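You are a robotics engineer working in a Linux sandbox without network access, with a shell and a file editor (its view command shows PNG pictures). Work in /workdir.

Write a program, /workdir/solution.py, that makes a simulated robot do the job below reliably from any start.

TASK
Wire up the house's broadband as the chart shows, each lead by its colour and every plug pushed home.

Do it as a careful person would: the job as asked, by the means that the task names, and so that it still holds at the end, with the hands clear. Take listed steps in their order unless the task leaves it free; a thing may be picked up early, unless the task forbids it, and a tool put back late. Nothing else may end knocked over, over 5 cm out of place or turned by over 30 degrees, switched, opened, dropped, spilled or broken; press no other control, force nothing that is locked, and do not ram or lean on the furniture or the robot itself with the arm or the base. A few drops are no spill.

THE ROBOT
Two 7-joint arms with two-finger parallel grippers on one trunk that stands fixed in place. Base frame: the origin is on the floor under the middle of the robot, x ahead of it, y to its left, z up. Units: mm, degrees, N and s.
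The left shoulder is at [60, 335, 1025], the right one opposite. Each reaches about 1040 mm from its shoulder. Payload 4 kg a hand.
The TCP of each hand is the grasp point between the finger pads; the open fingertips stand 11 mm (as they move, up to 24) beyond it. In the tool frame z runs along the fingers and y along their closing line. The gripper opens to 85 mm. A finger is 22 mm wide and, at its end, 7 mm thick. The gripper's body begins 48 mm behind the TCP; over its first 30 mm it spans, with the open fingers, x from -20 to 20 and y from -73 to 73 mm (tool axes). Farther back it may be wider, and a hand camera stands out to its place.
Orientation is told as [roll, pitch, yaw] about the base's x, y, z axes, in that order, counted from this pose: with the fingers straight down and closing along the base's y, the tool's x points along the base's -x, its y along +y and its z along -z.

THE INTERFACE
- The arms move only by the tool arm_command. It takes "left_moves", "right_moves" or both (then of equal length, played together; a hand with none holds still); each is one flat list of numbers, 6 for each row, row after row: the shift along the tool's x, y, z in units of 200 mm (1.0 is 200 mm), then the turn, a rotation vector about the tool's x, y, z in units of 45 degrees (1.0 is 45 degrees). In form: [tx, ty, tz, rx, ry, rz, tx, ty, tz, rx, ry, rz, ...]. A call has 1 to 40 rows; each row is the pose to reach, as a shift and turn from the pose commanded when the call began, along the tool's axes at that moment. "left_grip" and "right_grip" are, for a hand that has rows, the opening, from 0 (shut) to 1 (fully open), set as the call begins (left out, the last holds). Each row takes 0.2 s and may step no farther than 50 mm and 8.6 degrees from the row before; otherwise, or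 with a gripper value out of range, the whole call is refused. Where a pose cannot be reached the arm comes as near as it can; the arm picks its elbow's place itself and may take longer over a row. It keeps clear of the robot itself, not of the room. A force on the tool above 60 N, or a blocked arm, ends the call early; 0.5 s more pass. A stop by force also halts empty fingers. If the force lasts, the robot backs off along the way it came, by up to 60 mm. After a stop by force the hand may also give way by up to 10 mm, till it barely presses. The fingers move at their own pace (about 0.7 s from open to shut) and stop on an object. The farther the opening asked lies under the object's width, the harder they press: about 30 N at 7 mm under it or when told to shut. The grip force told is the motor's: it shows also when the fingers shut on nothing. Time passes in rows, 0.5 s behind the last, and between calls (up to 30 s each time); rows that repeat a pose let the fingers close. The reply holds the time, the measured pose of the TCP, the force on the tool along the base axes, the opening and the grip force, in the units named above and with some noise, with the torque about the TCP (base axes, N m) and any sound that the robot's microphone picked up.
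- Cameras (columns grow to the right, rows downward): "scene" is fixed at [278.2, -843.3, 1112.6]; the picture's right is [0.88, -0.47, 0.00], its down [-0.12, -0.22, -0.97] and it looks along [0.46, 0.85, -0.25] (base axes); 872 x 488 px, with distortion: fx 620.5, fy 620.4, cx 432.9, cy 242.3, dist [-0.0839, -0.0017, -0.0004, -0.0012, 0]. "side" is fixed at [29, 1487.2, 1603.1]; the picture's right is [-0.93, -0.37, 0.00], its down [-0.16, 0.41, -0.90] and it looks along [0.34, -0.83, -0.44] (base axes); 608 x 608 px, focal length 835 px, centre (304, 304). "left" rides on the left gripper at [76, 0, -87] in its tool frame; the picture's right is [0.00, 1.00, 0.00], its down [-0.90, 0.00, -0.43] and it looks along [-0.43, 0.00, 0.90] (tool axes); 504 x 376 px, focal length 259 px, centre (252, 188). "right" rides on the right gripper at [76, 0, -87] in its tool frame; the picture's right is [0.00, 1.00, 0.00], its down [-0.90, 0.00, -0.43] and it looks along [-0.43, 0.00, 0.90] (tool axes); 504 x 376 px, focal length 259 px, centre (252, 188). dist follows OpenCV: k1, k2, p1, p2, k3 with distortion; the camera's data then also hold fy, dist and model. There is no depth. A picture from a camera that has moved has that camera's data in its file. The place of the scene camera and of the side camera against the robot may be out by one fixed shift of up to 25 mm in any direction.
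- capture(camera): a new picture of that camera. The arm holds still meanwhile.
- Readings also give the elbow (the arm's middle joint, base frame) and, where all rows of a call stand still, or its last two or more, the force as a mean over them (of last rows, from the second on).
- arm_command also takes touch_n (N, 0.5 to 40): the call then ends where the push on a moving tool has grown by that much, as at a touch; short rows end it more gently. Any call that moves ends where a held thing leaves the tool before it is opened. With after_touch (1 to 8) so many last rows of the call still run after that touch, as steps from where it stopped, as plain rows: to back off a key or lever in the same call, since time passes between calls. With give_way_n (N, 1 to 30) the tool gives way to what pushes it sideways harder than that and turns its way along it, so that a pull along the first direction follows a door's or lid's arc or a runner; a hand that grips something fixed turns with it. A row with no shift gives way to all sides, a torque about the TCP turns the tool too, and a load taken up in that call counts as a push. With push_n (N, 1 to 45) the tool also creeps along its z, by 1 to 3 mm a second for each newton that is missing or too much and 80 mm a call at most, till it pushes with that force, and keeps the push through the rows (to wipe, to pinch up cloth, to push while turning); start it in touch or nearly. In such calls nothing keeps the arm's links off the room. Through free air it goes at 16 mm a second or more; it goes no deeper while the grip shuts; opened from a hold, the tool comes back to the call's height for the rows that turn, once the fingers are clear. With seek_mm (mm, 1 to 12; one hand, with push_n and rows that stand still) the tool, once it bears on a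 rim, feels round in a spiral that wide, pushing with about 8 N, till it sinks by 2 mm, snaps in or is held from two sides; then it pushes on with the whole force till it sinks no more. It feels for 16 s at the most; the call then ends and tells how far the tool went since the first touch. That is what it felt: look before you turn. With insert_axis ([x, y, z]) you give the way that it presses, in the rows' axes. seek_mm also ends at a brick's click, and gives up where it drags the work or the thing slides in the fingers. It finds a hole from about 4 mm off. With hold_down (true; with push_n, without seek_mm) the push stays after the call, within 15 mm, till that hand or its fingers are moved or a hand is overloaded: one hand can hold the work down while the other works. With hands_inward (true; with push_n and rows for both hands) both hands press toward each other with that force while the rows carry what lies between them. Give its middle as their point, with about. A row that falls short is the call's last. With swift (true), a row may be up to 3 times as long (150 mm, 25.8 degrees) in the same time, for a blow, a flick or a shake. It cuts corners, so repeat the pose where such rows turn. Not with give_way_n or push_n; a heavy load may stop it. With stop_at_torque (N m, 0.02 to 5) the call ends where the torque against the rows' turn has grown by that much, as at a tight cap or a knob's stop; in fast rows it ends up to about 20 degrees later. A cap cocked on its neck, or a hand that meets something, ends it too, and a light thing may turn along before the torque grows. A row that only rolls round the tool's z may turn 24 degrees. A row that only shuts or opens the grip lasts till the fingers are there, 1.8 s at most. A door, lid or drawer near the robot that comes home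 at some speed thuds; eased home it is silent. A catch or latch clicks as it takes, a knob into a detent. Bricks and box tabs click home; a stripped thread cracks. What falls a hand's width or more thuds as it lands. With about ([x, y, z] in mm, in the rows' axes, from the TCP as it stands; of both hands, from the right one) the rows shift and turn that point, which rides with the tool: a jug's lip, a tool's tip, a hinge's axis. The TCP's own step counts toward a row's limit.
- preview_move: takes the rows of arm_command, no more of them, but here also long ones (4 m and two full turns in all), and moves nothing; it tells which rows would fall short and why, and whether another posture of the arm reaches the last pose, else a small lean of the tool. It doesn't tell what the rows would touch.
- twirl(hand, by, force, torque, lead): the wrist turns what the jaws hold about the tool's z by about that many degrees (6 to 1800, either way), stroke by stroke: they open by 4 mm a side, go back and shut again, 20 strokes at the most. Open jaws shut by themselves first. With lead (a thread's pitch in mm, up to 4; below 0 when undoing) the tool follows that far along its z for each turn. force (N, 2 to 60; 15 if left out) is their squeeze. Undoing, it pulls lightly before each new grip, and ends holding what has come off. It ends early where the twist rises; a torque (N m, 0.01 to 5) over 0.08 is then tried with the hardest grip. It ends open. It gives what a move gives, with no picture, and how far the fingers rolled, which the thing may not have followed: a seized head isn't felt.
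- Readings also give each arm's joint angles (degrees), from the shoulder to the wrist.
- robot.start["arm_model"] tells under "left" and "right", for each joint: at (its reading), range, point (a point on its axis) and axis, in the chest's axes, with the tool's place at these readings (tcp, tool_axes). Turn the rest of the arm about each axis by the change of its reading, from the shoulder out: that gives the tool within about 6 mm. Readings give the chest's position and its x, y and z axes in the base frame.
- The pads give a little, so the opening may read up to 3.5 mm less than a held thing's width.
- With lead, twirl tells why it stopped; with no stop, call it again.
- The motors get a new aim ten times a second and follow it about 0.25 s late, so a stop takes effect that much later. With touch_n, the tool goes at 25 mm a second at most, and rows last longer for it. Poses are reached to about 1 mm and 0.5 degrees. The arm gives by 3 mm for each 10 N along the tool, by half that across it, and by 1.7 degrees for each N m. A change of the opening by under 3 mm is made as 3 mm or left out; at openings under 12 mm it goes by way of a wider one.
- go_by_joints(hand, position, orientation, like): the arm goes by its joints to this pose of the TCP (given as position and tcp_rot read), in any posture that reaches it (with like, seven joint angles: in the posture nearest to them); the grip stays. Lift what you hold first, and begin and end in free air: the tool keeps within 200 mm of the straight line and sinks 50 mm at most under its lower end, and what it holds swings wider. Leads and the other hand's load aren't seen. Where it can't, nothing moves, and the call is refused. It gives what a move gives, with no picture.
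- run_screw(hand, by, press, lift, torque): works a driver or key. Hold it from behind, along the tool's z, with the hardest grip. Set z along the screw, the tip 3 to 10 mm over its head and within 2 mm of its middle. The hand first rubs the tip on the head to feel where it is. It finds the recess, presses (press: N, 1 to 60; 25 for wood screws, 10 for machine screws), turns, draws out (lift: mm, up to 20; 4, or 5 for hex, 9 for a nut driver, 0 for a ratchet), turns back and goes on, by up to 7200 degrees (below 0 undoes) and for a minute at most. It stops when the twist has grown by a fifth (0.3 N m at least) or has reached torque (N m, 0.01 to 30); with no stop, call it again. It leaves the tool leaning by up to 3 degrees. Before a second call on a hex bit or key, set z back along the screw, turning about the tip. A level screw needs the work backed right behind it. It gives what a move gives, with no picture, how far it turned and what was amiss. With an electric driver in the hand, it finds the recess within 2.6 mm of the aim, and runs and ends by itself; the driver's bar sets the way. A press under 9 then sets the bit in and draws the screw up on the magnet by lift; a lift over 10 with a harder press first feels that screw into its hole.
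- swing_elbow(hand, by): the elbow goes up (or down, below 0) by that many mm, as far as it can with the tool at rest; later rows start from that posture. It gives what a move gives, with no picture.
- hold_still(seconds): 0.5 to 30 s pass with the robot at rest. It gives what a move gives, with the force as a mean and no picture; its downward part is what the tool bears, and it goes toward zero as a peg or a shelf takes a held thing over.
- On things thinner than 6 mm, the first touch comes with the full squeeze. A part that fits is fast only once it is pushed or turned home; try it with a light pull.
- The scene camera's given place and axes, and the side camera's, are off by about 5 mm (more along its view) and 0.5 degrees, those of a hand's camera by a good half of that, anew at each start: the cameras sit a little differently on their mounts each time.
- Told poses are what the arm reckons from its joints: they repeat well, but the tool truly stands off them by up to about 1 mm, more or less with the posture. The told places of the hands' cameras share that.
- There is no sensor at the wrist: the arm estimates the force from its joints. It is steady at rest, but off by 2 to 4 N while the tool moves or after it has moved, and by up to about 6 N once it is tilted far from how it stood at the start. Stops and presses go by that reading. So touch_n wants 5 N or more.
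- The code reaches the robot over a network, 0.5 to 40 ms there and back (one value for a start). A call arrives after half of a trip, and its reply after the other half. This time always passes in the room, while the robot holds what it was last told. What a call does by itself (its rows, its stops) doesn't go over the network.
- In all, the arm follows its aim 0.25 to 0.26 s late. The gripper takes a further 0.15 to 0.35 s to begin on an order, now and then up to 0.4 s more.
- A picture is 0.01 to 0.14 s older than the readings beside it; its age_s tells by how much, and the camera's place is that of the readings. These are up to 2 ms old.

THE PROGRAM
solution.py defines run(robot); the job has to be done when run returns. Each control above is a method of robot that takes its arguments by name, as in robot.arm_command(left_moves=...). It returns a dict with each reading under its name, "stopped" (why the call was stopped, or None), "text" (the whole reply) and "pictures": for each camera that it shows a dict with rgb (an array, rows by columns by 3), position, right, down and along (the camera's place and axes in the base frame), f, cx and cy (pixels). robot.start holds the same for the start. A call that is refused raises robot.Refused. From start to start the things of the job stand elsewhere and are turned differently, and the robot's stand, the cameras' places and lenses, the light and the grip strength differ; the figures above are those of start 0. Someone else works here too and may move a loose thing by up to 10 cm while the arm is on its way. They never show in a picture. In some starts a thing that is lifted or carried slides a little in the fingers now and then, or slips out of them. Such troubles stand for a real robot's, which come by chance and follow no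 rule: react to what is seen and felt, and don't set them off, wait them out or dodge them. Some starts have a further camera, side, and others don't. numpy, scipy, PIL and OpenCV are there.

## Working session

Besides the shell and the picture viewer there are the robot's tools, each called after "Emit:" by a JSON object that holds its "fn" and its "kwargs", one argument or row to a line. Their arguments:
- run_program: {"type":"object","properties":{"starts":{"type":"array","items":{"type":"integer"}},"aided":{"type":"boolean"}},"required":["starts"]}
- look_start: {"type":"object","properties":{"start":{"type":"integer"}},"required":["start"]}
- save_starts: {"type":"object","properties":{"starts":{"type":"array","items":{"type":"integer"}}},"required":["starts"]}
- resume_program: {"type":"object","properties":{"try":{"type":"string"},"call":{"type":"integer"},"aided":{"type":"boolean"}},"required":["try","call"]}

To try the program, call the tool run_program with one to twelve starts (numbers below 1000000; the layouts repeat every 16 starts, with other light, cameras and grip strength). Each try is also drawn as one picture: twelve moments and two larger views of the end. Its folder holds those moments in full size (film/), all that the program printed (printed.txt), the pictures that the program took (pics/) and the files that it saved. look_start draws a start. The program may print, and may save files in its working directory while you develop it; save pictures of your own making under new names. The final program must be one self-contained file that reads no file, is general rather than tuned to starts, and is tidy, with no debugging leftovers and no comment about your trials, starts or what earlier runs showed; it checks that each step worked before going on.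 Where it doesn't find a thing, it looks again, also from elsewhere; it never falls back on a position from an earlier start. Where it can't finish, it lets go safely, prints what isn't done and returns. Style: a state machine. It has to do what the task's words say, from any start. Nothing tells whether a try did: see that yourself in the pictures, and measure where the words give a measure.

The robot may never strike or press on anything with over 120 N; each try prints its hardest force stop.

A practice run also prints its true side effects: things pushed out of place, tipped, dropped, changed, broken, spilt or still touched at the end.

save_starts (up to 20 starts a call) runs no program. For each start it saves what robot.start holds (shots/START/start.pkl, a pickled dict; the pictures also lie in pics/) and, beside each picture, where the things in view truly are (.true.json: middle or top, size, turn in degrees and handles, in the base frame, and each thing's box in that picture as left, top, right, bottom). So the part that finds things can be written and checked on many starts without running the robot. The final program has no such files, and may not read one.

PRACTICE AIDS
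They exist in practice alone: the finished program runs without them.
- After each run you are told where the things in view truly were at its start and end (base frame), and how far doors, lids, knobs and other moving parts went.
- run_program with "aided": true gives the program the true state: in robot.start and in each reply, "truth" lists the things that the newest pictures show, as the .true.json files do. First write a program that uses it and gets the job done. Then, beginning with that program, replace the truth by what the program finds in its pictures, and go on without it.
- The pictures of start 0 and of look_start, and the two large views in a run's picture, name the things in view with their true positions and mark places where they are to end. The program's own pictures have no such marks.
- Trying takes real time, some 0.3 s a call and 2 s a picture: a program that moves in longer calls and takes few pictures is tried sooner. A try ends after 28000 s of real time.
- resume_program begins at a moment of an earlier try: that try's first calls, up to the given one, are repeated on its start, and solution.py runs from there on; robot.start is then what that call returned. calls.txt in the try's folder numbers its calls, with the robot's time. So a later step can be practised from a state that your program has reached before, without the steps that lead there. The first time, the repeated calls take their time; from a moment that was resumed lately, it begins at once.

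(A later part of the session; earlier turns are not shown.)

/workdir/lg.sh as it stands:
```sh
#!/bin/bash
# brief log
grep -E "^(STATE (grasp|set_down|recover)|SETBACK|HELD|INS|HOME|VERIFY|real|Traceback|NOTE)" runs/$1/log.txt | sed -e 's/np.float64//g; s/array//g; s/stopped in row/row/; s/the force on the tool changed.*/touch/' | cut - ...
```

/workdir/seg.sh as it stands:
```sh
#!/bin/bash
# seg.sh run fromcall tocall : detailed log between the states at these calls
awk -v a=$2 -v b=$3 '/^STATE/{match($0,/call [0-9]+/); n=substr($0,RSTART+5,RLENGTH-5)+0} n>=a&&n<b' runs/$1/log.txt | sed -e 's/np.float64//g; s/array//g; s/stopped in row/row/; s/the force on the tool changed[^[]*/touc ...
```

```bash
cd /workdir; for s in 35 39 43; do echo == $s; ./lg.sh 010_start$s 150; done
```

```text
== 35
STATE grasp (call 37) black s2 [741.4 318.3 746. ] y-9 p-0 r-0 hold0 hp-18 sw0 l-6   t70
HELD black [-0.9  0.3 -0.7] -3.6 0.97
INS black 0 0 short 7.6 [-10.9   2.3   4.8]
INS black 0 2 short 6.5 [-6.6  2.4  0.7]
HOME black short -0.6 [9.1 0.2 1.8]
STATE grasp (call 63) black s1 [612.9 288.8 746. ] y44 p-0 r-0 hold0 hp-18 sw0 l0   t103
HELD black [-0.4  0.1 -0.3] -3.3 0.97
INS black 0 0 short 5.2 [-6.4  0.5  2.5]
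HOME black short -0.9 [5.9 0.  0.3]
STATE grasp (call 85) yellow s3 [850.7 389.3 746. ] y-18 p-0 r-0 hold0 hp-18 sw-0 l0   t130
HELD yellow [-0.2  0.3 -0.2] -1.3 0.96
INS yellow 0 0 short 8.2 [-7.8  3.3  1.9]
HOME yellow short -0.8 [ 7.2 -0.2  0.3]
STATE grasp (call 109) yellow s0 [605.8 276.2 746. ] y56 p-0 r0 hold0 hp-18 sw0 l0   t165
HELD yellow [0.1 0.1 0. ] -3.0 0.95
INS yellow 0 0 short 8.5 [-9.1  1.2  1.1]
HOME yellow short -0.9 [9.1 0.3 0.6]
STATE grasp (call 133) green s5 [ 683.6 -329.7  746.6] y3 p0 r0 hold0 hp-18 sw0 l0   t197
HELD green [ 0.1 -0.9  0.1] 0.1 0.92
INS green 0 0 short 6.6 [-7.3 -0.9  1.4]
HOME green short -0.6 [ 6.7 -2.  -1.2]
STATE grasp (call 157) green s6 [ 612.5 -281.7  746.6] y-43 p0 r0 hold0 hp-18 sw0 l0   t227
HELD green [ 0.6 -1.   0.4] 1.2 0.84
INS green 0 0 short 6.0 [-5.9 -0.5  1.1]
HOME green short 0.6 [ 5.1 -1.1 -0.3]
STATE grasp (call 179) blue s4 [ 846.4 -345.5  746.6] y-8 p-0 r0 hold0 hp-18 sw0 l0   t255
HELD blue [ 0.3 -0.8  0.2] -0.9 0.95
INS blue 0 0 short 6.8 [-5.4 -1.2  0.3]
HOME blue short -1.1 [ 6.2 -1.  -0.2]
STATE grasp (call 202) blue s7 [ 647.6 -201.2  746.6] y-48 p-0 r0 hold4 hp-23 sw24 l0   t285
SETBACK the right hand stopped 33 mm off its aim
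STATE recover (call 204)  t289
STATE grasp (call 212) blue s7 [ 639.7 -163.5  746.4] y-10 p0 r0 hold4 hp-10 sw0 l0   t302
STATE set_down (call 215)  t308
SETBACK the right hand stopped 68 mm off its aim
STATE recover (call 216)  t310
STATE grasp (call 224) blue s7 [ 648.6 -170.6  746.4] y-20 p0 r0 hold4 hp-10 sw0 l0   t324
STATE set_down (call 229)  t330
SETBACK the right hand stopped 90 mm off its aim
STATE recover (call 230)  t334
STATE grasp (call 240) blue s7 [ 652.7 -182.3  746.6] y-43 p0 r-0 hold4 hp-18 sw0 l0   t350
SETBACK the right hand stopped 3 mm off its aim
STATE recover (call 242)  t354
SETBACK the plug is no longer where it was seen
STATE recover (call 250)  t367
STATE grasp (call 258) blue s7 [ 597.8 -140.3  746.4] y10 p0 r0 hold4 hp-10 sw0 l0   t381
STATE set_down (call 262)  t386
SETBACK the right hand stopped 46 mm off its aim
STATE recover (call 263)  t389
STATE grasp (call 271) blue s7 [ 648.5 -150.3  746.4] y-10 p0 r0 hold4 hp-10 sw0 l0   t405
STATE set_down (call 274)  t410
SETBACK the right hand stopped 88 mm off its aim
STATE recover (call 275)  t414
STATE grasp (call 285) blue s7 [ 638.3 -174.6  746.6] y-43 p0 r-0 hold4 hp-10 sw0 l0   t428
SETBACK the right hand stopped 9 mm off its aim
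STATE recover (call 287)  t431
STATE grasp (call 297) blue s7 [ 637.1 -175.8  746.6] y-42 p0 r0 hold3 hp-39 sw12 l0   t445
STATE set_down (call 300)  t450
STATE grasp (call 312) blue s7 [ 566.4 -231.7  746.6] y-82 p-0 r0 hold0 hp-18 sw0 l0   t471
HELD blue [0.6 0.  0.4] 0.1 0.88
INS blue 0 0 short 8.3 [-5.9  0.9  1.7]
HOME blue short -0.8 [ 6.3 -1.1 -0.4]
VERIFY green 5 1.0
VERIFY green 6 0.76
VERIFY blue 4 1.0
VERIFY blue 7 1.0
VERIFY yellow 0 1.0
VERIFY yellow 3 1.0
VERIFY black 1 1.0
VERIFY black 2 1.0
real 1113.7303166389465
== 39
STATE grasp (call 37) black s2 [641.8 314.1 749.2] y17 p2 r-8 hold0 hp-14 sw0 l0   t74
HELD black [-0.6  0.3 -0.4] -2.4 0.97
INS black 0 0 short 7.6 [-8.8  1.7  2.7]
INS black 0 2 short 6.1 [-9.2  2.1  0.7]
SETBACK the plug doesn't snap home
STATE recover (call 59)  t98
STATE set_down (call 61)  t101
STATE grasp (call 73) black s2 [625.9 242.5 746.1] y12 p0 r-0 hold0 hp-18 sw-0 l0   t119
HELD black [-0.9  0.4 -0.6] -3.7 0.97
INS black 0 0 short 4.5 [-5.5  1.1  2.1]
HOME black short -0.6 [3.7 0.1 0. ]
STATE grasp (call 95) black s1 [598.8 287.9 747.5] y46 p3 r-8 hold0 hp-14 sw0 l0   t148
HELD black [-1.1  0.4 -0.8] -4.0 0.97
INS black 0 0 short 9.8 [-15.8   3.    4. ]
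INS black 0 2 short 5.8 [-9.9  1.6  3.1]
HOME black short 2.7 [3.7 0.7 0.2]
STATE grasp (call 118) yellow s3 [885.2 331.5 748.9] y31 p1 r3 hold0 hp-23 sw-24 l0   t179
HELD yellow [-0.7  0.9 -0.5] 0.3 0.96
INS yellow 0 0 short 10.4 [-11.7   3.2   2.5]
INS yellow 0 2 short 9.1 [-8.7 -0.2  2.5]
HOME yellow short 3.5 [8.1 0.7 0.8]
STATE grasp (call 144) yellow s0 [618.5 202.4 747.7] y42 p3 r6 hold1 hp-10 sw0 l0   t214
HELD yellow [0.5 0.  0.3] 0.4 0.91
INS yellow 0 0 short 7.1 [-6.9  0.8  2.2]
HOME yellow short 0.2 [ 8.3  0.4 -1.1]
STATE grasp (call 167) green s5 [ 682.2 -344.1  747.3] y3 p3 r-4 hold0 hp-14 sw0 l0   t245
HELD green [ 0.3 -0.7  0.2] -0.4 0.87
INS green 0 0 short 7.8 [-7.  -1.8  0.4]
HOME green short -0.3 [16.  -0.5 -0.7]
STATE grasp (call 195) green s6 [ 613.6 -276.5  745.4] y-40 p0 r0 hold0 hp-18 sw0 l0   t280
HELD green [ 0.3 -0.3  0.2] 2.7 0.77
INS green 0 0 short 7.9 [-7.4 -1.9  2.1]
HOME green short -0.4 [ 7.2  0.7 -0.3]
STATE grasp (call 219) blue s4 [ 839.7 -306.6  745.4] y28 p-0 r-0 hold1 hp-18 sw0 l0   t309
HELD blue [-0.4 -0.4 -0.3] 0.5 0.92
INS blue 0 0 short 7.0 [-2.8 -1.6  1.5]
HOME blue short 0.4 [ 4.8 -0.5  0. ]
STATE grasp (call 241) blue s7 [ 630.4 -265.9  745.4] y-56 p-0 r-0 hold0 hp-18 sw0 l0   t340
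HELD blue [ 0.9 -0.3  0.7] -1.4 0.82
INS blue 0 0 short 6.4 [-4.5  0.2 -0.7]
HOME blue short -2.4 [ 5.  -0.4  0. ]
VERIFY green 5 1.0
VERIFY green 6 1.0
VERIFY blue 4 1.0
VERIFY blue 7 1.0
VERIFY yellow 0 1.0
VERIFY yellow 3 1.0
VERIFY black 1 1.0
VERIFY black 2 0.96
real 780.9963705539703
== 43
STATE grasp (call 37) black s2 [816.9 264.2 745.8] y-35 p-0 r-0 hold0 hp-18 sw0 l0   t65
HELD black [-1.3  0.4 -1. ] -3.1 0.98
INS black 0 0 short 5.2 [-7.3  1.9  3. ]
HOME black short -0.2 [6.9 0.8 0.1]
STATE grasp (call 58) black s1 [568.  100.5 745.8] y34 p0 r-0 hold0 hp-18 sw0 l0   t96
HELD black [-0.9 -0.1 -0.7] -2.7 0.97
INS black 0 0 short 4.7 [-7.1  2.5  4.1]
HOME black short 0.4 [4.5 0.4 0. ]
STATE grasp (call 80) yellow s3 [767.2 350.2 745.8] y18 p0 r-0 hold0 hp-18 sw0 l0   t123
HELD yellow [-0.1  0.5 -0.1] 0.8 0.97
INS yellow 0 0 short 6.6 [-4.4  0.7  1.5]
HOME yellow short -0.3 [ 7.2 -0.1  0.4]
STATE grasp (call 104) yellow s0 [573.9 147.3 745.8] y57 p0 r0 hold0 hp-18 sw0 l0   t157
HELD yellow [0.3 0.  0.2] 1.1 0.94
INS yellow 0 0 short 5.7 [-6.7 -0.2  2.5]
HOME yellow short 0.3 [ 4.6  0.9 -0.5]
STATE grasp (call 126) green s5 [ 727.9 -437.8  745.8] y-12 p-0 r-0 hold0 hp-18 sw0 l0   t187
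HELD green [0.1 0.2 0. ] 0.2 0.89
INS green 0 0 short 6.0 [-6.1 -0.4  3.2]
HOME green short -0.8 [6.6 0.1 0.2]
STATE grasp (call 150) green s6 [ 608.4 -387.2  745.8] y-45 p-0 r-0 hold0 hp-18 sw0 l0   t216
HELD green [0.5 0.5 0.3] 0.2 0.82
INS green 0 0 short 5.8 [-4.6 -0.1  2.1]
HOME green short -1.2 [ 6.5  0.2 -0.4]
STATE grasp (call 172) blue s4 [ 879.5 -446.   745.8] y16 p-0 r0 hold0 hp-28 sw-0 l0   t242
HELD blue [-0.1  0.1 -0.1] -0.0 0.92
INS blue 0 0 short 6.5 [-3.8 -0.8  1.2]
HOME blue short 0.9 [ 5.6  0.9 -0.4]
STATE grasp (call 195) blue s7 [ 608.8 -318.1  745.8] y-42 p-0 r0 hold0 hp-18 sw0 l0   t273
HELD blue [0.5 0.9 0.4] 0.5 0.83
INS blue 0 0 short 7.2 [-7.7 -1.1  2.1]
HOME blue short -1.4 [ 6.5 -0.3 -0.8]
VERIFY green 5 1.0
VERIFY green 6 1.0
VERIFY blue 4 1.0
VERIFY blue 7 1.0
VERIFY yellow 0 1.0
VERIFY yellow 3 1.0
VERIFY black 1 1.0
VERIFY black 2 1.0
real 643.2836618423462
```

View /workdir/runs/010_start35/film.png

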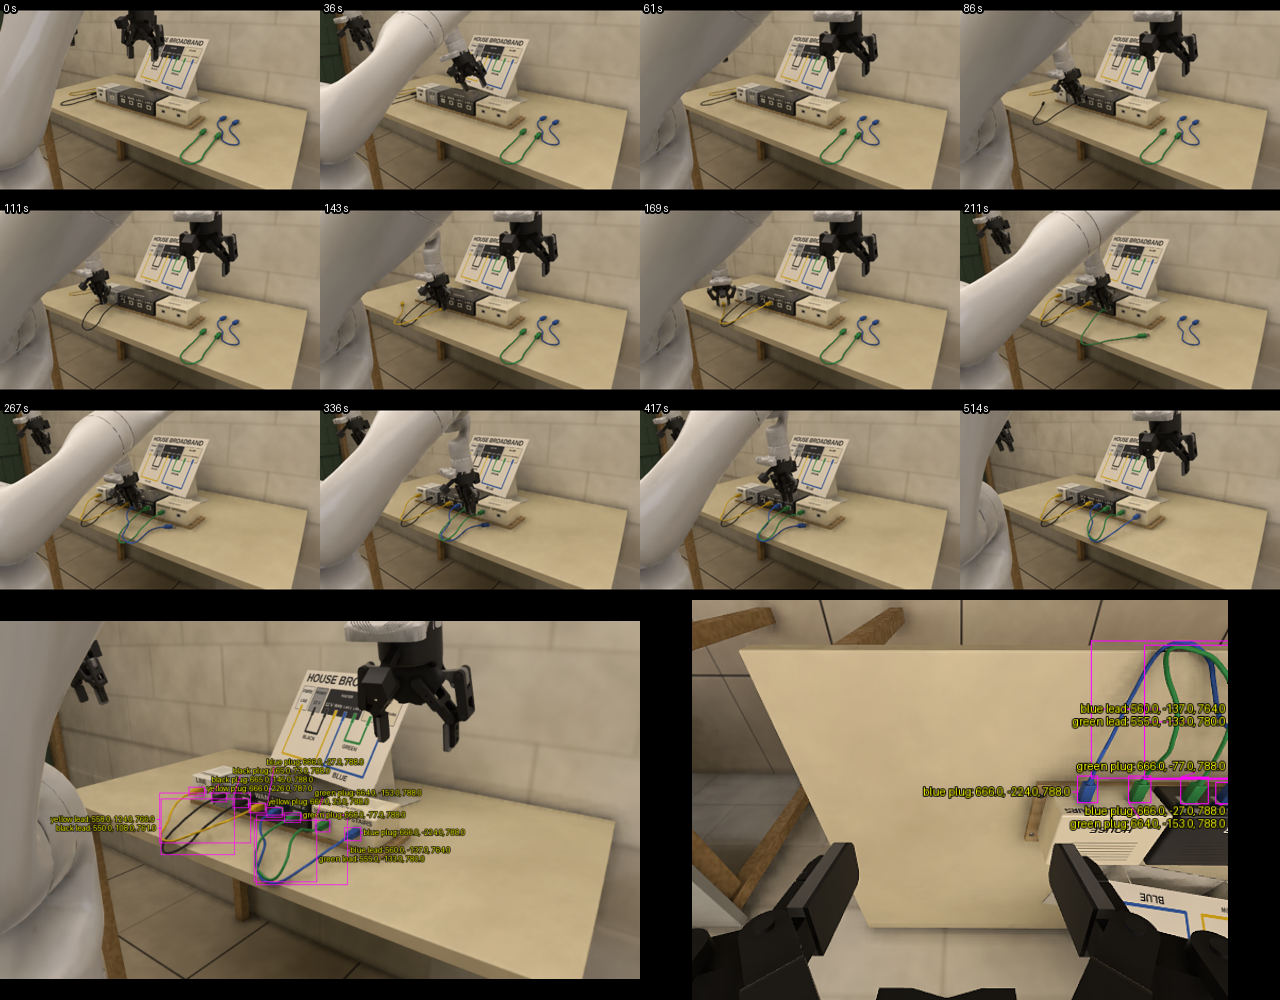

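```bash
cd /workdir && ./seg.sh 010_start35 195 300 170 | grep -v "fit\[" | head -120
```

```text
STATE plan (call 198) t280
STATE inspect (call 198) blue s7 [ 648. -200.6 746.9] y-48 p0 r3 hold4 hp-28 sw24 l0 t280
 [283.8] r n9 [ 626.8 -173.3 846.2] y-48.9 p-28.4 l0.2 F[0.1 0.5 1. ] w36.5 
 [285.4] r n4 [ 599.5 -154.8 812.1] y-23.8 p-27.7 l0.1 F[ 1.6 -2.1 0.7] w22.3 
STATE grasp (call 202) blue s7 [ 647.6 -201.2 746.6] y-48 p-0 r0 hold4 hp-23 sw24 l0 t285
 [287.7] r n6 [ 601.2 -155.9 812.8] y-24.1 p-22.8 l-0.2 F[ 1.1 -2.1 0. ] w22.3 
 [289.4] r n10 [ 602.8 -155.7 800.1] y-24.0 p-23.4 l0.2 F[ 0.9 -0.6 3.1] w22.0 {'touch_n': 6} row 6 (right hand): touch
SETBACK the right hand stopped 33 mm off its aim
STATE recover (call 204) t289
 [290.5] r n2 [ 602.2 -156.3 799.3] y-24.2 p-23.4 l-0.2 F[ 1.8 -0.1 3.7] w30.4 
 [291.8] r n4 [ 601.8 -156.5 874.8] y-24.1 p-23.1 l-0.2 F[ 0.4 -0.2 -1.6] w30.4 
STATE survey (call 206) t292
 [294.3] r n5 [ 509.2 -140.5 999.7] y0.2 p-8.1 l0.2 F[ 0.9 0. -0.4] w85.3 
 [297.3] r n8 [ 519.8 -399.8 1020.1] y0.2 p-14.7 l0.1 F[ 0.6 -0.7 0. ] w85.3 
STATE plan (call 210) t297
STATE find_cable (call 210) t297
 [302.4] r n11 [ 609.7 -162.2 811.4] y-6.1 p-10.4 l-0.3 F[-0.4 -0.1 0.2] w22.0 
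STATE grasp (call 212) blue s7 [ 639.7 -163.5 746.4] y-10 p0 r0 hold4 hp-10 sw0 l0 t302
 [303.5] r n1 [ 581. -154.3 811.5] y-10.0 p-9.9 l0.3 F[ 0.3 -0.3 0.2] w22.0 
 [306.0] r n10 [ 580.1 -153.1 766. ] y-10.0 p-10.1 l0.0 F[ 0.7 -1.1 1.4] w22.0 {'touch_n': 6} 
 [307.6] r n2 [ 580.3 -153. 766.3] y-10.0 p-10.1 l-0.1 F[ 1.3 -1. 1.6] w4.1 
STATE set_down (call 215) t308
 [310.4] r n9 [ 581.6 -152.9 813.6] y-10.0 p-10.0 l0.0 F[ 2.3 -1.5 -2.5] w4.1 {'touch_n': 9} row 4 (right hand): touch
SETBACK the right hand stopped 68 mm off its aim
STATE recover (call 216) t310
 [312.0] r n2 [ 580. -152.6 814.4] y-10.0 p-10.0 l0.0 F[ 0.1 -1.1 -0.4] w26.1 
 [313.3] r n4 [ 580. -153.2 875.4] y-10.0 p-10.1 l0.0 F[ 0.3 -0.7 -2.1] w26.1 
STATE survey (call 218) t313
 [315.6] r n5 [ 509.6 -138.5 999.8] y-0.0 p-8.0 l-0.2 F[ 0.7 -0.9 -0.9] w85.3 
 [318.6] r n8 [ 519.3 -400.6 1019.6] y0.0 p-14.9 l0.5 F[0. 1. 0.] w85.3 
STATE plan (call 222) t319
STATE find_cable (call 222) t319
 [323.8] r n12 [ 603.3 -152.7 810.2] y-30.4 p-18.2 l-0.3 F[ 0.4 -1.2 1.1] w22.3 
STATE grasp (call 224) blue s7 [ 648.6 -170.6 746.4] y-20 p0 r0 hold4 hp-10 sw0 l0 t324
 [324.9] r n2 [ 592.5 -150.8 811.9] y-19.8 p-10.1 l0.0 F[ 1.2 -1.3 0.5] w22.3 
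 [327.4] r n10 [ 590.8 -150.1 765.9] y-19.9 p-10.1 l-0.1 F[ 1. -0.5 0.4] w22.3 {'touch_n': 6} 
 [328.1] r n1 [ 592.7 -150.7 767.1] y-20.0 p-9.7 l0.2 F[ 0.2 -1. 0.1] w22.3 
 [328.9] r n1 [ 591.9 -149.5 766.2] y-19.9 p-10.2 l-0.1 F[ 0.7 -0.6 -0.1] w22.3 
 [330.4] r n2 [ 591.9 -149.5 766.2] y-19.9 p-10.2 l-0.1 F[ 0.6 -0.8 0. ] w4.1 
STATE set_down (call 229) t330
 [334.1] r n10 [ 592.5 -149.9 834.3] y-19.9 p-9.9 l0.0 F[ 2.1 -1.7 -5.2] w4.1 {'touch_n': 9} row 5 (right hand): touch
SETBACK the right hand stopped 90 mm off its aim
STATE recover (call 230) t334
 [336.3] r n2 [ 593.5 -150.1 834.5] y-19.9 p-10.0 l0.0 F[-0.1 -1.2 -0.1] w26.1 
 [337.4] r n3 [ 591.4 -149.7 876.8] y-19.8 p-10.0 l0.0 F[ 0.7 -1. -2.9] w26.1 
STATE survey (call 232) t337
 [339.7] r n5 [ 509.4 -139.6 999.6] y-0.4 p-8.1 l-0.1 F[ 0.9 -1. 0. ] w85.3 
 [343.5] r n8 [ 521.2 -399.2 1020.3] y0.4 p-14.8 l0.0 F[ 0.2 -0.6 0.1] w85.3 
STATE plan (call 236) t344
STATE inspect (call 236) blue s7 [ 653.2 -181.6 746.7] y-42 p0 r0 hold4 hp-14 sw0 l0 t344
 [347.5] r n9 [ 645.2 -180.7 851.5] y-16.7 p-13.9 l-0.1 F[-0.3 0.5 -0.5] w36.0 
 [349.8] r n4 [ 607.1 -139.5 812.1] y-41.4 p-14.2 l0.0 F[ 0. -1. 0.2] w22.0 
STATE grasp (call 240) blue s7 [ 652.7 -182.3 746.6] y-43 p0 r-0 hold4 hp-18 sw0 l0 t350
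 [351.0] r n1 [ 605.5 -139.8 811.9] y-42.4 p-18.0 l0.0 F[ 0.1 -0.9 -0.1] w22.0 
 [353.6] r n9 [ 606. -138.2 769.8] y-42.3 p-18.1 l0.0 F[-0.7 -1.1 1.8] w22.0 {'touch_n': 6} row 9 (right hand): touch
SETBACK the right hand stopped 3 mm off its aim
STATE recover (call 242) t354
 [355.0] r n2 [ 606.4 -138.8 769.7] y-42.8 p-18.0 l0.0 F[ 0.3 -1.5 1.1] w29.9 
 [356.8] r n6 [ 605.7 -139.1 875.6] y-42.7 p-18.0 l0.2 F[-0.1 -1.8 -1. ] w29.9 
STATE survey (call 244) t357
 [359.7] r n7 [ 509.8 -140.1 999.8] y0.2 p-8.1 l-0.1 F[ 0.2 -0.9 -1. ] w85.3 
 [362.8] r n8 [ 519. -400.5 1019.2] y-0.2 p-14.8 l0.5 F[ 0.3 1. -0.5] w85.3 
STATE plan (call 248) t363
STATE inspect (call 248) blue s7 [561.4 -57. 746.8] y42 p-1 r0 hold0 hp-18 sw0 l0 t363
 [367.2] r n11 [545.5 -62. 848.9] y17.1 p-18.0 l-0.3 F[ 0.2 -0.7 -0.4] w35.7 
SETBACK the plug is no longer where it was seen
STATE recover (call 250) t367
 [368.6] r n2 [545.6 -62.3 848.9] y17.1 p-18.0 l-0.3 F[ 0.2 -0.7 -0.4] w43.5 
 [369.6] r n2 [545.4 -63.1 874.7] y17.1 p-18.0 l-0.3 F[-0.2 0.4 -0.2] w43.5 
STATE survey (call 252) t370
 [371.7] r n5 [ 510. -139.6 1000.2] y0.2 p-8.2 l0.1 F[ 1.4 0. -2.1] w85.3 
 [375.2] r n8 [ 519.4 -399.5 1020.4] y-0.3 p-14.8 l0.1 F[0.1 0.7 0.4] w85.3 
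STATE plan (call 256) t375
STATE find_cable (call 256) t375
 [380.6] r n12 [ 580.1 -143. 810.7] y-0.1 p-10.1 l-0.3 F[-0.3 -1. -0.3] w22.0 
STATE grasp (call 258) blue s7 [ 597.8 -140.3 746.4] y10 p0 r0 hold4 hp-10 sw0 l0 t381
 [381.7] r n2 [ 538.1 -151.9 811.9] y10.4 p-10.0 l0.0 F[ 1.6 -0.1 -1. ] w22.0 
 [384.2] r n10 [ 539.2 -150.1 765.8] y9.8 p-9.8 l0.0 F[ 1. -0.6 0.9] w22.0 {'touch_n': 6} 
 [385.0] r n1 [ 538.1 -150.9 766.8] y9.8 p-9.9 l0.0 F[-0.4 0.1 0.2] w22.0 
 [386.3] r n2 [ 538.1 -150.9 766.9] y9.8 p-9.9 l0.0 F[-0.4 0.1 0.1] w4.1 
STATE set_down (call 262) t386
 [389.3] r n8 [ 540.7 -151.2 820. ] y9.8 p-9.8 l0.0 F[ 4. -1.1 -2. ] w4.1 {'touch_n': 9} row 4 (right hand): touch
SETBACK the right hand stopped 46 mm off its aim
STATE recover (call 263) t389
 [391.7] r n2 [ 541.4 -151.2 819.8] y9.8 p-9.8 l0.0 F[-0.3 -0.9 0.4] w26.1 
 [393.0] r n3 [ 537.6 -150.8 875.3] y9.8 p-10.0 l0.1 F[ 0.4 0.3 -1.1] w26.1 
STATE survey (call 265) t393
 [395.3] r n5 [ 509.4 -139.3 1000.4] y0.3 p-8.4 l-0.2 F[ 0.4 0.1 -1.9] w85.3 
 [399.0] r n8 [ 520. -399.9 1018.7] y-0.3 p-14.6 l0.1 F[-0.4 -1.6 -0.3] w85.3 
STATE plan (call 269) t399
STATE find_cable (call 269) t399
 [404.9] r n12 [ 604.5 -140.7 812.2] y-20.1 p-9.9 l0.2 F[-0.1 -0.2 0.5] w22.3 
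STATE grasp (call 271) blue s7 [ 648.5 -150.3 746.4] y-10 p0 r0 hold4 hp-10 sw0 l0 t405
 [406.0] r n2 [ 588.7 -140.4 811.8] y-9.8 p-10.4 l-0.1 F[ 0.2 -1. -1.9] w22.3 
 [408.9] r n10 [ 589.2 -139.5 765.9] y-9.9 p-9.8 l-0.1 F[-0.3 0.1 1.9] w22.3 {'touch_n': 6} row 10 (right hand): touch
 [410.4] r n2 [ 589.2 -139.7 766. ] y-9.9 p-9.8 l-0.1 F[-0.3 0.1 1.5] w4.1 
STATE set_down (call 274) t410
 [414.1] r n10 [ 590. -140.4 833.1] y-9.9 p-9.7 l-0.1 F[ 2.5 -1.4 -4.8] w4.1 {'touch_n': 9} row 5 (right hand): touch
SETBACK the right hand stopped 88 mm off its aim
STATE recover (call 275) t414
 [415.6] r n2 [ 589.4 -140.3 835.2] y-9.9 p-9.7 l-0.1 F[ 1.5 -1. -0.3] w26.1 
 [416.6] r n2 [ 588.5 -140.2 875.6] y-10.0 p-9.7 l-0.1 F[ 0.3 -1. -1.4] w26.1 
STATE survey (call 277) t417
 [419.4] r n5 [ 510.1 -140.1 1000.2] y0.1 p-8.2 l0.2 F[-0.1 0. -1.1] w84.7 
 [422.3] r n8 [ 519.6 -399.8 1020.6] y0.1 p-14.6 l-0.2 F[ 0.7 -0.6 -0.3] w84.7 
STATE plan (call 281) t422
STATE inspect (call 281) blue s7 [ 640.1 -173.9 746.9] y-44 p1 r1 hold4 hp-10 sw0 l0 t422
 [426.0] r n11 [ 640. -168.5 851.8] y-69.4 p-12.2 l0.2 F[0.5 1.3 0.4] w36.0 
 [427.5] r n4 [ 596.7 -132.3 812.2] y-44.1 p-10.1 l0.1 F[ 1. -0.1 1.6] w22.0 
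STATE grasp (call 285) blue s7 [ 638.3 -174.6 746.6] y-43 p0 r-0 hold4 hp-10 sw0 l0 t428
 [428.8] r n1 [ 594.8 -133.2 811.4] y-43.2 p-10.0 l0.1 F[ 1.2 -1.1 1.1] w22.0 
 [431.2] r n9 [ 595.4 -133.8 775.8] y-43.3 p-10.0 l0.1 F[ 0.9 -1.9 3.5] w22.0 {'touch_n': 6} row 9 (right hand): touch
SETBACK the right hand stopped 9 mm off its aim
STATE recover (call 287) t431
 [432.5] r n2 [ 594.6 -133.1 775.4] y-43.3 p-10.1 l0.1 F[ 1.4 -1.6 2.4] w29.9 
 [434.0] r n5 [ 593.9 -133.7 874.8] y-43.3 p-10.0 l0.2 F[ 0. -0.3 -1.6] w29.9 
STATE survey (call 289) t434
 [437.1] r n7 [ 511. -139.3 1000.4] y0.2 p-7.7 l-0.2 F[-0.3 -1. 0.6] w85.3 
 [439.9] r n8 [ 519. -400.6 1020.1] y0.1 p-15.0 l0.2 F[ 1.6 0.7 -1.3] w85.3 
STATE plan (call 293) t440
```

```bash
cd /workdir && cat pics_at.py; grep -n "pic#" runs/010_start35/log.txt | wc -l; ls runs/010_start35; python3 pics_at.py view/a.png 3 1 10s35:197:3 10s35:212 10s35:224 10s35:258
```

```text
"""pics_at.py out cols zoom run:call[:k] ... -> the k-th (default last) picture taken before that call's STATE line"""
import sys,re
from sv import *
a=sys.argv[1:]; out,cols,z=a[0],int(a[1]),float(a[2]); ims=[]; C={}
for spec in a[3:]:
    p=spec.split(':'); run='0'+p[0]; run=run.replace('s','_start'); call=int(p[1]); k=int(p[2]) if len(p)>2 else 0
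    last=0
    for l in open(f'runs/{run}/log.txt'):
        m=re.match(r'STATE \w+ \(call (\d+)',l)
        if m and int(m[1])>=call: break
        m=re.search(r'pic#(\d+)',l)
        if m: last=int(m[1])
    if run not in C: C[run]=load(run)
    s=C[run][last+k]; im=cv2.resize(s['pic']['rgb'],None,fx=z,fy=z,interpolation=cv2.INTER_AREA if z<1 else cv2.INTER_CUBIC)
    im=np.ascontiguousarray(im[::-1,::-1]); cv2.putText(im,f"{spec} #{last+k} {s['state']}",(3,12),0,.45,(255,0,0),1); ims.append(im)
tile(ims,cols,out)
92
calls.txt
film
film.png
log.txt
pics
printed.txt
sights.pkl
solution.py
```

View /workdir/view/a.png

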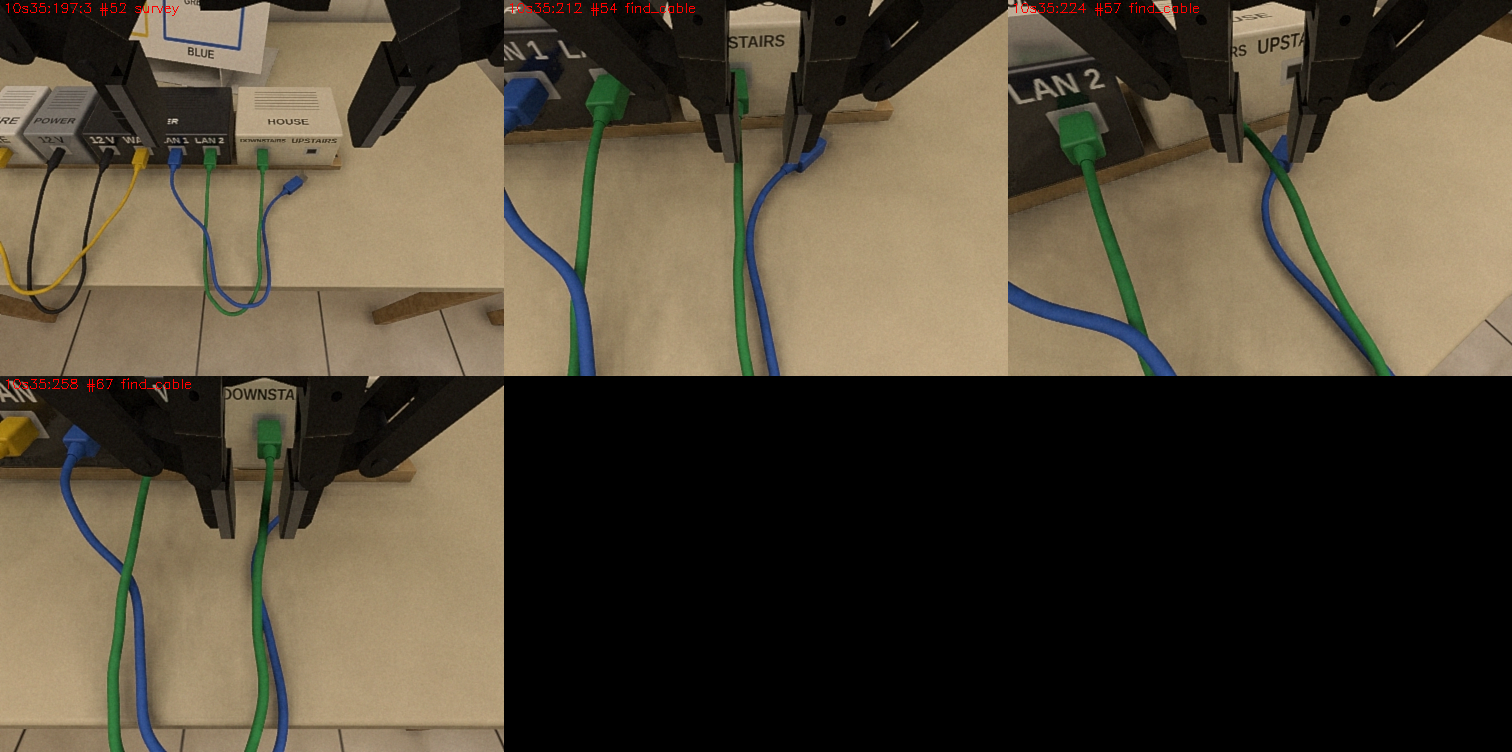

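```bash
cd /workdir && cat t_plan.py; cat sv.py | head -40
```

```text
from sv import *
import sol,time
class R: pass
def mkhand(start,name,board,seated=()):
    r=R(); r.start=pickle.load(open(f'shots/{start}/start.pkl','rb')); h=Hand(r,name,set(seated)); h.board=board; return h
def show(g): return g and f"h{HOLDS.index(g.hold)} p{g.pose.pitch} sw{wrap(g.pose.yaw-g.plug.yaw,180):.0f} l{g.pose.lean}{' back'*g.backward}"
BY={0:0,1:50,2:-100,3:0,4:0,5:0,6:-50,7:0,9:0,10:50,12:-50,13:50,14:0}
if __name__=='__main__':
  for s,by in BY.items():
    b=Board(np.array([680,by,788.]),0); T={(t['name'],round(t['centre'][0]/9),round(t['centre'][1]/9)):t for t in truth(s) if 'plug' in t['name']}
    out=[]
    for c in ('black','yellow','green','blue'):
        t=min([t for t in T.values() if t['name'].startswith(c)],key=lambda t:abs(t['centre'][1]))
        h=mkhand(s,'left' if t['centre'][1]>0 else 'right',b); t0=time.time()
        g=plan_grasp(h,Plug(c,np.r_[t['centre'][:2],746.5],wrap(t['yaw']+90) if s else 0)); out.append(f"{c[:3]} {show(g)} {time.time()-t0:.1f}s")
    print(s,' | '.join(out))
  b=Board(np.array([680,0,788.]),0)
  print(show(plan_grasp(mkhand(3,'right',b,range(7)),Plug('blue',np.array([644.7,-202.8,746.5]),-51))))
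  print(show(plan_grasp(mkhand(3,'right',b,[0,1,2,3,4,5,7]),Plug('green',np.array([650,-290.2,746.5]),-39))))
  t0=time.time(); print(show(plan_grasp(mkhand(3,'right',b,[0,1,2,3,4,5,7]),Plug('green',np.array([700,0,746.5]),-39))),time.time()-t0)
  for r in sorted(glob.glob('runs/009_*'))+['runs/008_start2']:
    S=load(r[5:]); done=set()
    for i,s in enumerate(S):
        if s['state']=='survey' and s['hand'] not in done:
            done.add(s['hand']); pair=('yellow','black') if s['hand']=='left' else ('green','blue'); print(r[-2:],s['hand'][0],*[int(touching(sight(x)[0],*pair)) for x in S[i:i+2]],end=' | ')
  S=load('009_start25'); ims=[]
  for i in (23,24,25,27):
    si=sight(S[i])[0]; t0=time.time(); st=find_stretches(si,'black',np.array([670,290,746.]),150); im=si.view.rgb.copy()
    for m,y in st: cv2.arrowedLine(im,*[tuple(si.view.project(m+k*heading(y)).astype(int).tolist()) for k in (-8,8)],(255,0,0),1)
    ims.append(im[::-1,::-1]); print(len(st),time.time()-t0)
  tile(ims,2,'view/a.png')
"""view sights of a run: sv.py run out cols zoom [crop=l,t,r,b] idx..."""
import sys,pickle
from tu import *
def load(run):
    S=pickle.load(open(f'runs/{run}/sights.pkl','rb'))
    for s in S: s['pic']['rgb']=cv2.imdecode(np.frombuffer(s['pic']['rgb'],np.uint8),1)
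    return S
def sight(s,mount=None):
    pose=Pose(s['pose'][0],s['pose'][1],s['pose'][3],s['pose'][2])
    b=Board(*s['board']) if s['board'] else Board(np.array([680,0,788.]),0)
    return Sight(View(s['pic'],s['mount'] if mount is None else mount),b,[pose.points(q) for q in gripper_parts(s['w'])]),pose
if __name__=='__main__':
    a=sys.argv[1:]; run,out,cols,z=a[0],a[1],int(a[2]),float(a[3]); a=a[4:]; crop=None; fits=True
    if a[0].startswith('crop='): crop=list(map(int,a[0][5:].split(','))); a=a[1:]
    if a[0]=='raw': fits=False; a=a[1:]
    S=load(run); ims=[]
    for i in map(int,a):
        s=S[i]; si,_=sight(s)
        im=draw(si,[Plug(*f) for f in s['fits']] if fits else [],z,False)
        if crop: im=im[int(crop[1]*z):int(crop[3]*z),int(crop[0]*z):int(crop[2]*z)]
        im=np.ascontiguousarray(im[::-1,::-1]); cv2.putText(im,f"{i} {s['state'] or ''}",(3,12),0,.45,(255,0,0),1); ims.append(im)
    tile(ims,cols,out)
```

```bash
cd /workdir && for s in 32 33 34 35 37 38 39 40 41 42 43 47; do echo -n "$s: "; grep -E "^STATE grasp" runs/010_start$s/log.txt | grep -E "yellow s0|blue s7|green s6|black s1" | sed -E 's/STATE grasp \(call [0-9]+\) //; s/ +/ /g; s/ t[0-9]+$//; s/ p-?0 r-?0//' | head -6 | tr '\n' '|'; echo; done
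```

```text
32: black s1 [614.8 285.2 745.1] y44 hold0 hp-18 sw0 l0|yellow s0 [575.5 234.2 745.1] y49 hold0 hp-18 sw0 l0|green s6 [ 633.3 -270.4 746.4] y-36 hold0 hp-18 sw0 l0|blue s7 [ 609.3 -259.7 746.4] y-49 hold0 hp-18 sw0 l0|
33: black s1 [637.4 422.2 748. ] y59 p6 r2 hold1 hp-10 sw0 l0|yellow s0 [597.4 293.2 746.3] y45 hold0 hp-18 sw0 l0|green s6 [ 608.8 -221.8 746.5] y-40 hold0 hp-18 sw0 l0|blue s7 [ 577.6 -206. 746.5] y-53 hold0 hp-18 sw0 l0|
34: black s1 [615. 191.6 745.8] y45 hold0 hp-18 sw0 l0|yellow s0 [567.6 152.3 745.8] y56 hold0 hp-18 sw0 l0|green s6 [ 615.1 -396.1 746.4] y-46 hold0 hp-18 sw0 l0|blue s7 [ 580. -350.7 746.4] y-51 hold0 hp-18 sw0 l0|
35: black s1 [612.9 288.8 746. ] y44 hold0 hp-18 sw0 l0|yellow s0 [605.8 276.2 746. ] y56 hold0 hp-18 sw0 l0|green s6 [ 612.5 -281.7 746.6] y-43 hold0 hp-18 sw0 l0|blue s7 [ 647.6 -201.2 746.6] y-48 hold4 hp-23 sw24 l0|blue s7 [ 639.7 -163.5 746.4] y-10 hold4 hp-10 sw0 l0|blue s7 [ 648.6 -170.6 746.4] y-20 hold4 hp-10 sw0 l0|
37: black s1 [689.7 364.1 746.2] y46 p3 r-3 hold2 hp-10 sw0 l0|yellow s0 [571. 244.3 745.7] y53 hold0 hp-18 sw0 l0|green s6 [ 605.5 -264.7 745.8] y-40 hold0 hp-18 sw0 l0|blue s7 [ 578.9 -236.2 745.8] y-45 hold0 hp-18 sw0 l0|
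38: black s1 [613.5 236.1 745.1] y43 hold0 hp-18 sw0 l0|yellow s0 [569. 199.2 745.1] y39 hold0 hp-18 sw0 l0|green s6 [ 691. -431.9 746.1] y-53 hold2 hp-10 sw0 l0|green s6 [ 633.2 -259.1 746.1] y-14 hold0 hp-18 sw0 l0|blue s7 [ 597.7 -303.7 746.1] y-48 hold0 hp-18 sw0 l0|
39: black s1 [598.8 287.9 747.5] y46 p3 r-8 hold0 hp-14 sw0 l0|yellow s0 [618.5 202.4 747.7] y42 p3 r6 hold1 hp-10 sw0 l0|green s6 [ 613.6 -276.5 745.4] y-40 hold0 hp-18 sw0 l0|blue s7 [ 630.4 -265.9 745.4] y-56 hold0 hp-18 sw0 l0|
40: black s1 [614.2 251.4 744.7] y41 hold0 hp-18 sw0 l0|yellow s0 [581.9 262.9 744.7] y49 hold0 hp-18 sw0 l0|yellow s0 [631.5 211.6 744.7] y18 hold0 hp-18 sw0 l0|green s6 [ 617.9 -258.8 746.4] y-36 hold0 hp-18 sw0 l0|green s6 [ 636. -200.4 746.4] y-20 hold0 hp-18 sw-0 l0|blue s7 [ 582.1 -273.3 746.4] y-59 hold0 hp-18 sw0 l0|
41: black s1 [740.8 309.8 745.8] y24 hold0 hp-14 sw-24 l-12|black s1 [742.4 309.2 745.8] y23 hold1 hp3 sw0 l-12|black s1 [646.8 205. 745.8] y7 hold0 hp-18 sw0 l0|yellow s0 [521.2 311.4 746.4] y79 p4 r0 hold0 hp-14 sw0 l0|green s6 [ 603.6 -264.9 745.8] y-40 hold0 hp-18 sw0 l0|blue s7 [ 570.1 -236.6 745.8] y-47 hold0 hp-18 sw0 l0|
42: yellow s0 [566. 300.2 745.4] y56 hold0 hp-18 sw0 l0|black s1 [609.3 330.9 745.4] y44 hold0 hp-18 sw0 l0|blue s7 [ 582.9 -172.4 746.6] y-46 hold0 hp-18 sw0 l0|green s6 [ 661.6 -207.1 746.4] y-10 hold4 hp-10 sw0 l0|green s6 [ 649.9 -265.6 746.6] y-59 hold0 hp-18 sw12 l0|green s6 [ 649.9 -265.2 746.6] y-59 hold1 hp-18 sw12 l0|
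43: black s1 [568. 100.5 745.8] y34 hold0 hp-18 sw0 l0|yellow s0 [573.9 147.3 745.8] y57 hold0 hp-18 sw0 l0|green s6 [ 608.4 -387.2 745.8] y-45 hold0 hp-18 sw0 l0|blue s7 [ 608.8 -318.1 745.8] y-42 hold0 hp-18 sw0 l0|
47: black s1 [613.6 285.1 744.8] y43 hold0 hp-18 sw0 l0|yellow s0 [608.8 244.7 744.8] y45 hold0 hp-18 sw0 l0|green s6 [ 627. -261.5 744.1] y-35 hold0 hp-18 sw0 l0|green s6 [ 635.8 -200.8 744.1] y-21 hold0 hp-18 sw0 l0|blue s7 [ 597.5 -256.2 744.1] y-49 hold0 hp-18 sw0 l0|
```

```bash
cd /workdir && ./seg.sh 010_start39 37 73 150 | grep -v "fit\[" | head -50; ./seg.sh 010_start39 95 114 150 | grep -v "fit\[" | tail -22
```

```text
STATE grasp (call 37) black s2 [641.8 314.1 749.2] y17 p2 r-8 hold0 hp-14 sw0 l0 t74
 [75.0] l n1 [635.7 312.4 814.7] y17.3 p-13.7 l0.0 F[0.2 1.1 0.1] w36.0 
 [77.3] l n9 [635.8 311.5 770.6] y17.3 p-14.4 l0.0 F[-0.2 1.4 1.8] w36.0 {'touch_n': 6} 
 [78.7] l n2 [635.7 311.5 770.5] y17.3 p-14.4 l0.0 F[-0.1 1.4 1.8] w13.0 
STATE carry (call 40) t79
 [82.8] l n17 [623.5 72.9 797.3] y-0.0 p-9.8 l0.0 F[-0.2 -0.7 1.3] w13.0 
HELD black [-0.6 0.3 -0.4] -2.4 0.97
STATE insert (call 42) t83
 [84.0] l n3 [642.6 72.1 808.4] y-0.1 p-16.8 l0.1 F[-1.6 -0.4 0.3] w13.0 
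 [84.8] l n1 [643.4 73.3 808.2] y-0.1 p-16.8 l0.0 F[-1.1 -0.6 0.4] w13.0 
 [85.5] l n1 [642.8 72.2 809.1] y-0.1 p-16.7 l0.0 F[-1.1 -0.2 0.1] w13.0 
 [87.1] l n5 [650.2 72.1 808.2] y-0.2 p-16.1 l0.1 F[-9.9 1.5 2.8] w13.0 
INS black 0 0 short 7.6 [-8.8 1.7 2.7]
 [88.0] l n2 [650.1 72.2 808. ] y-0.1 p-16.6 l0.0 F[-1.7 -0.3 0.7] w13.0 
 [89.5] l n1 [642.6 72.1 810.1] y-0.1 p-16.6 l-0.1 F[ 0. -0.5 0.4] w13.0 
 [90.2] l n1 [642.6 72.1 810.2] y-0.1 p-16.7 l-0.1 F[ 0. -0.5 0.5] w13.0 
 [90.9] l n1 [643.1 73.4 810.4] y-0.1 p-16.7 l-0.1 F[-0.4 -0.4 0.7] w13.0 
 [92.5] l n5 [651.7 72.7 809. ] y-0.3 p-16.3 l0.3 F[-9.6 1.7 1.4] w13.0 
INS black 0 2 short 6.1 [-9.2 2.1 0.7]
 [93.2] l n1 [652.1 72.7 809.1] y-0.3 p-16.0 l0.4 F[-13.6 3.2 2.4] w13.0 
 [93.9] l n1 [652.3 72. 809.3] y-0.4 p-15.5 l0.5 F[-20.4 4.3 3.8] w13.0 
 [94.6] l n1 [652.7 71.8 808.9] y-0.4 p-15.2 l0.7 F[-23.9 5.3 4.4] w13.0 
 [95.4] l n1 [653.6 71.9 808.2] y-0.4 p-14.9 l0.6 F[-27.4 5.8 5. ] w13.0 
 [96.1] l n1 [656.7 71.9 808.6] y-0.4 p-14.9 l0.6 F[-27. 5.7 4.1] w13.0 
 [96.8] l n1 [659.5 71.6 808.9] y-0.4 p-14.8 l0.7 F[-28.8 6.5 5.3] w13.0 
 [97.5] l n1 [662.6 72. 809.2] y-0.3 p-14.8 l0.7 F[-28.9 6.5 5.3] w13.0 
 [98.3] l n1 [663. 72. 809.3] y-0.2 p-14.6 l0.7 F[-33.6 7.6 7.3] w13.0 
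SETBACK the plug doesn't snap home
STATE recover (call 59) t98
 [99.2] l n2 [662.2 72.2 809. ] y-0.0 p-16.7 l0.3 F[-2.9 0.9 0.2] w13.0 
 [101.3] l n8 [626.1 71.3 810. ] y-0.2 p-17.1 l0.2 F[-0.3 0. 1. ] w13.0 
STATE set_down (call 61) t101
 [104.3] l n12 [625.4 241.2 796.3] y-0.2 p-16.4 l0.1 F[-2.2 0. 1.2] w13.0 
 [106.7] l n8 [625.5 241.5 771.3] y-0.2 p-16.4 l0.1 F[-2.4 0.6 1.3] w13.0 {'touch_n': 6} row 8 (left hand): touch
STATE release (call 63) t107
 [108.0] l n2 [625.5 241.5 771.3] y-0.2 p-16.4 l0.1 F[-1.9 0.5 0.7] w26.3 
 [109.1] l n3 [618.5 241.2 795.3] y-0.3 p-16.4 l0.1 F[-1.1 -0.6 1.3] w26.3 
STATE survey (call 65) t109
 [111.1] l n7 [ 509.7 141.6 1000.1] y-0.1 p-8.2 l-0.3 F[-0.4 1. 0.4] w85.3 
 [113.9] l n8 [ 520.5 400.4 1020. ] y-0.1 p-14.8 l-0.1 F[-0.7 0.2 1.5] w85.3 
STATE plan (call 69) t114
STATE inspect (call 69) black s2 [624.6 241.5 746.1] y12 p0 r-3 hold0 hp-18 sw0 l0 t114
 [117.5] l n8 [611.9 233. 850. ] y36.8 p-18.4 l0.1 F[-0.6 0.1 1.2] w36.0 
 [118.9] l n4 [616.8 240.5 811.6] y12.9 p-17.6 l0.0 F[0. 0.6 1.1] w36.0 
 [152.6] l n1 [594.4 282.8 768.5] y45.7 p-13.9 l0.3 F[-0.7 0.2 1.4] w36.4 
 [154.1] l n2 [594.8 283.3 768.5] y46.2 p-13.9 l0.3 F[-0.7 0.2 1.1] w13.0 
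STATE carry (call 99) t154
 [157.4] l n14 [623.1 145. 797.3] y-0.5 p-10.2 l-0.1 F[-0.4 0.4 1.9] w13.0 
HELD black [-1.1 0.4 -0.8] -4.0 0.97
STATE insert (call 101) t157
 [159.4] l n3 [643.1 145.3 807.9] y-0.1 p-16.4 l0.1 F[-0.5 0.5 1.4] w13.0 
 [160.9] l n5 [648.5 145. 808.1] y-0.1 p-15.4 l0.3 F[-16.3 3.5 5.4] w13.0 
INS black 0 0 short 9.8 [-15.8 3. 4. ]
 [162.0] l n2 [648.2 144.9 807.7] y0.0 p-16.3 l0.1 F[-2. 1.6 1.1] w13.0 
 [162.7] l n1 [643.3 145.2 810.2] y-0.1 p-16.9 l-0.2 F[-0.1 0.4 0.3] w13.0 
 [164.2] l n5 [652.5 144.3 809.9] y-0.1 p-16.3 l-0.1 F[-10. 2. 3.4] w13.0 
INS black 0 2 short 5.8 [-9.9 1.6 3.1]
 [164.9] l n1 [655.6 144.5 810. ] y-0.2 p-16.3 l-0.2 F[-10. 0.9 3. ] w13.0 ['heard: snap']
HOME black short 2.7 [3.7 0.7 0.2]
STATE release (call 107) t165
 [165.9] l n2 [655.5 144.4 809.7] y-0.1 p-16.8 l-0.2 F[-1.7 0.2 0.9] w13.0 
 [167.2] l n2 [655.5 144.5 809.7] y-0.1 p-16.8 l-0.2 F[-1.5 0.2 1. ] w25.6 
 [168.3] l n3 [648.3 145.1 834.3] y-0.1 p-16.8 l-0.2 F[-0.8 -1.2 0.5] w25.6 
STATE survey (call 110) t168
 [170.4] l n7 [ 511. 140.1 1000.3] y-0.4 p-7.9 l0.0 F[-0.5 -0.8 0.4] w85.3 
 [173.3] l n8 [ 519.4 400.8 1019.8] y0.1 p-14.9 l0.0 F[-1.4 -0.2 0.5] w85.3 
```

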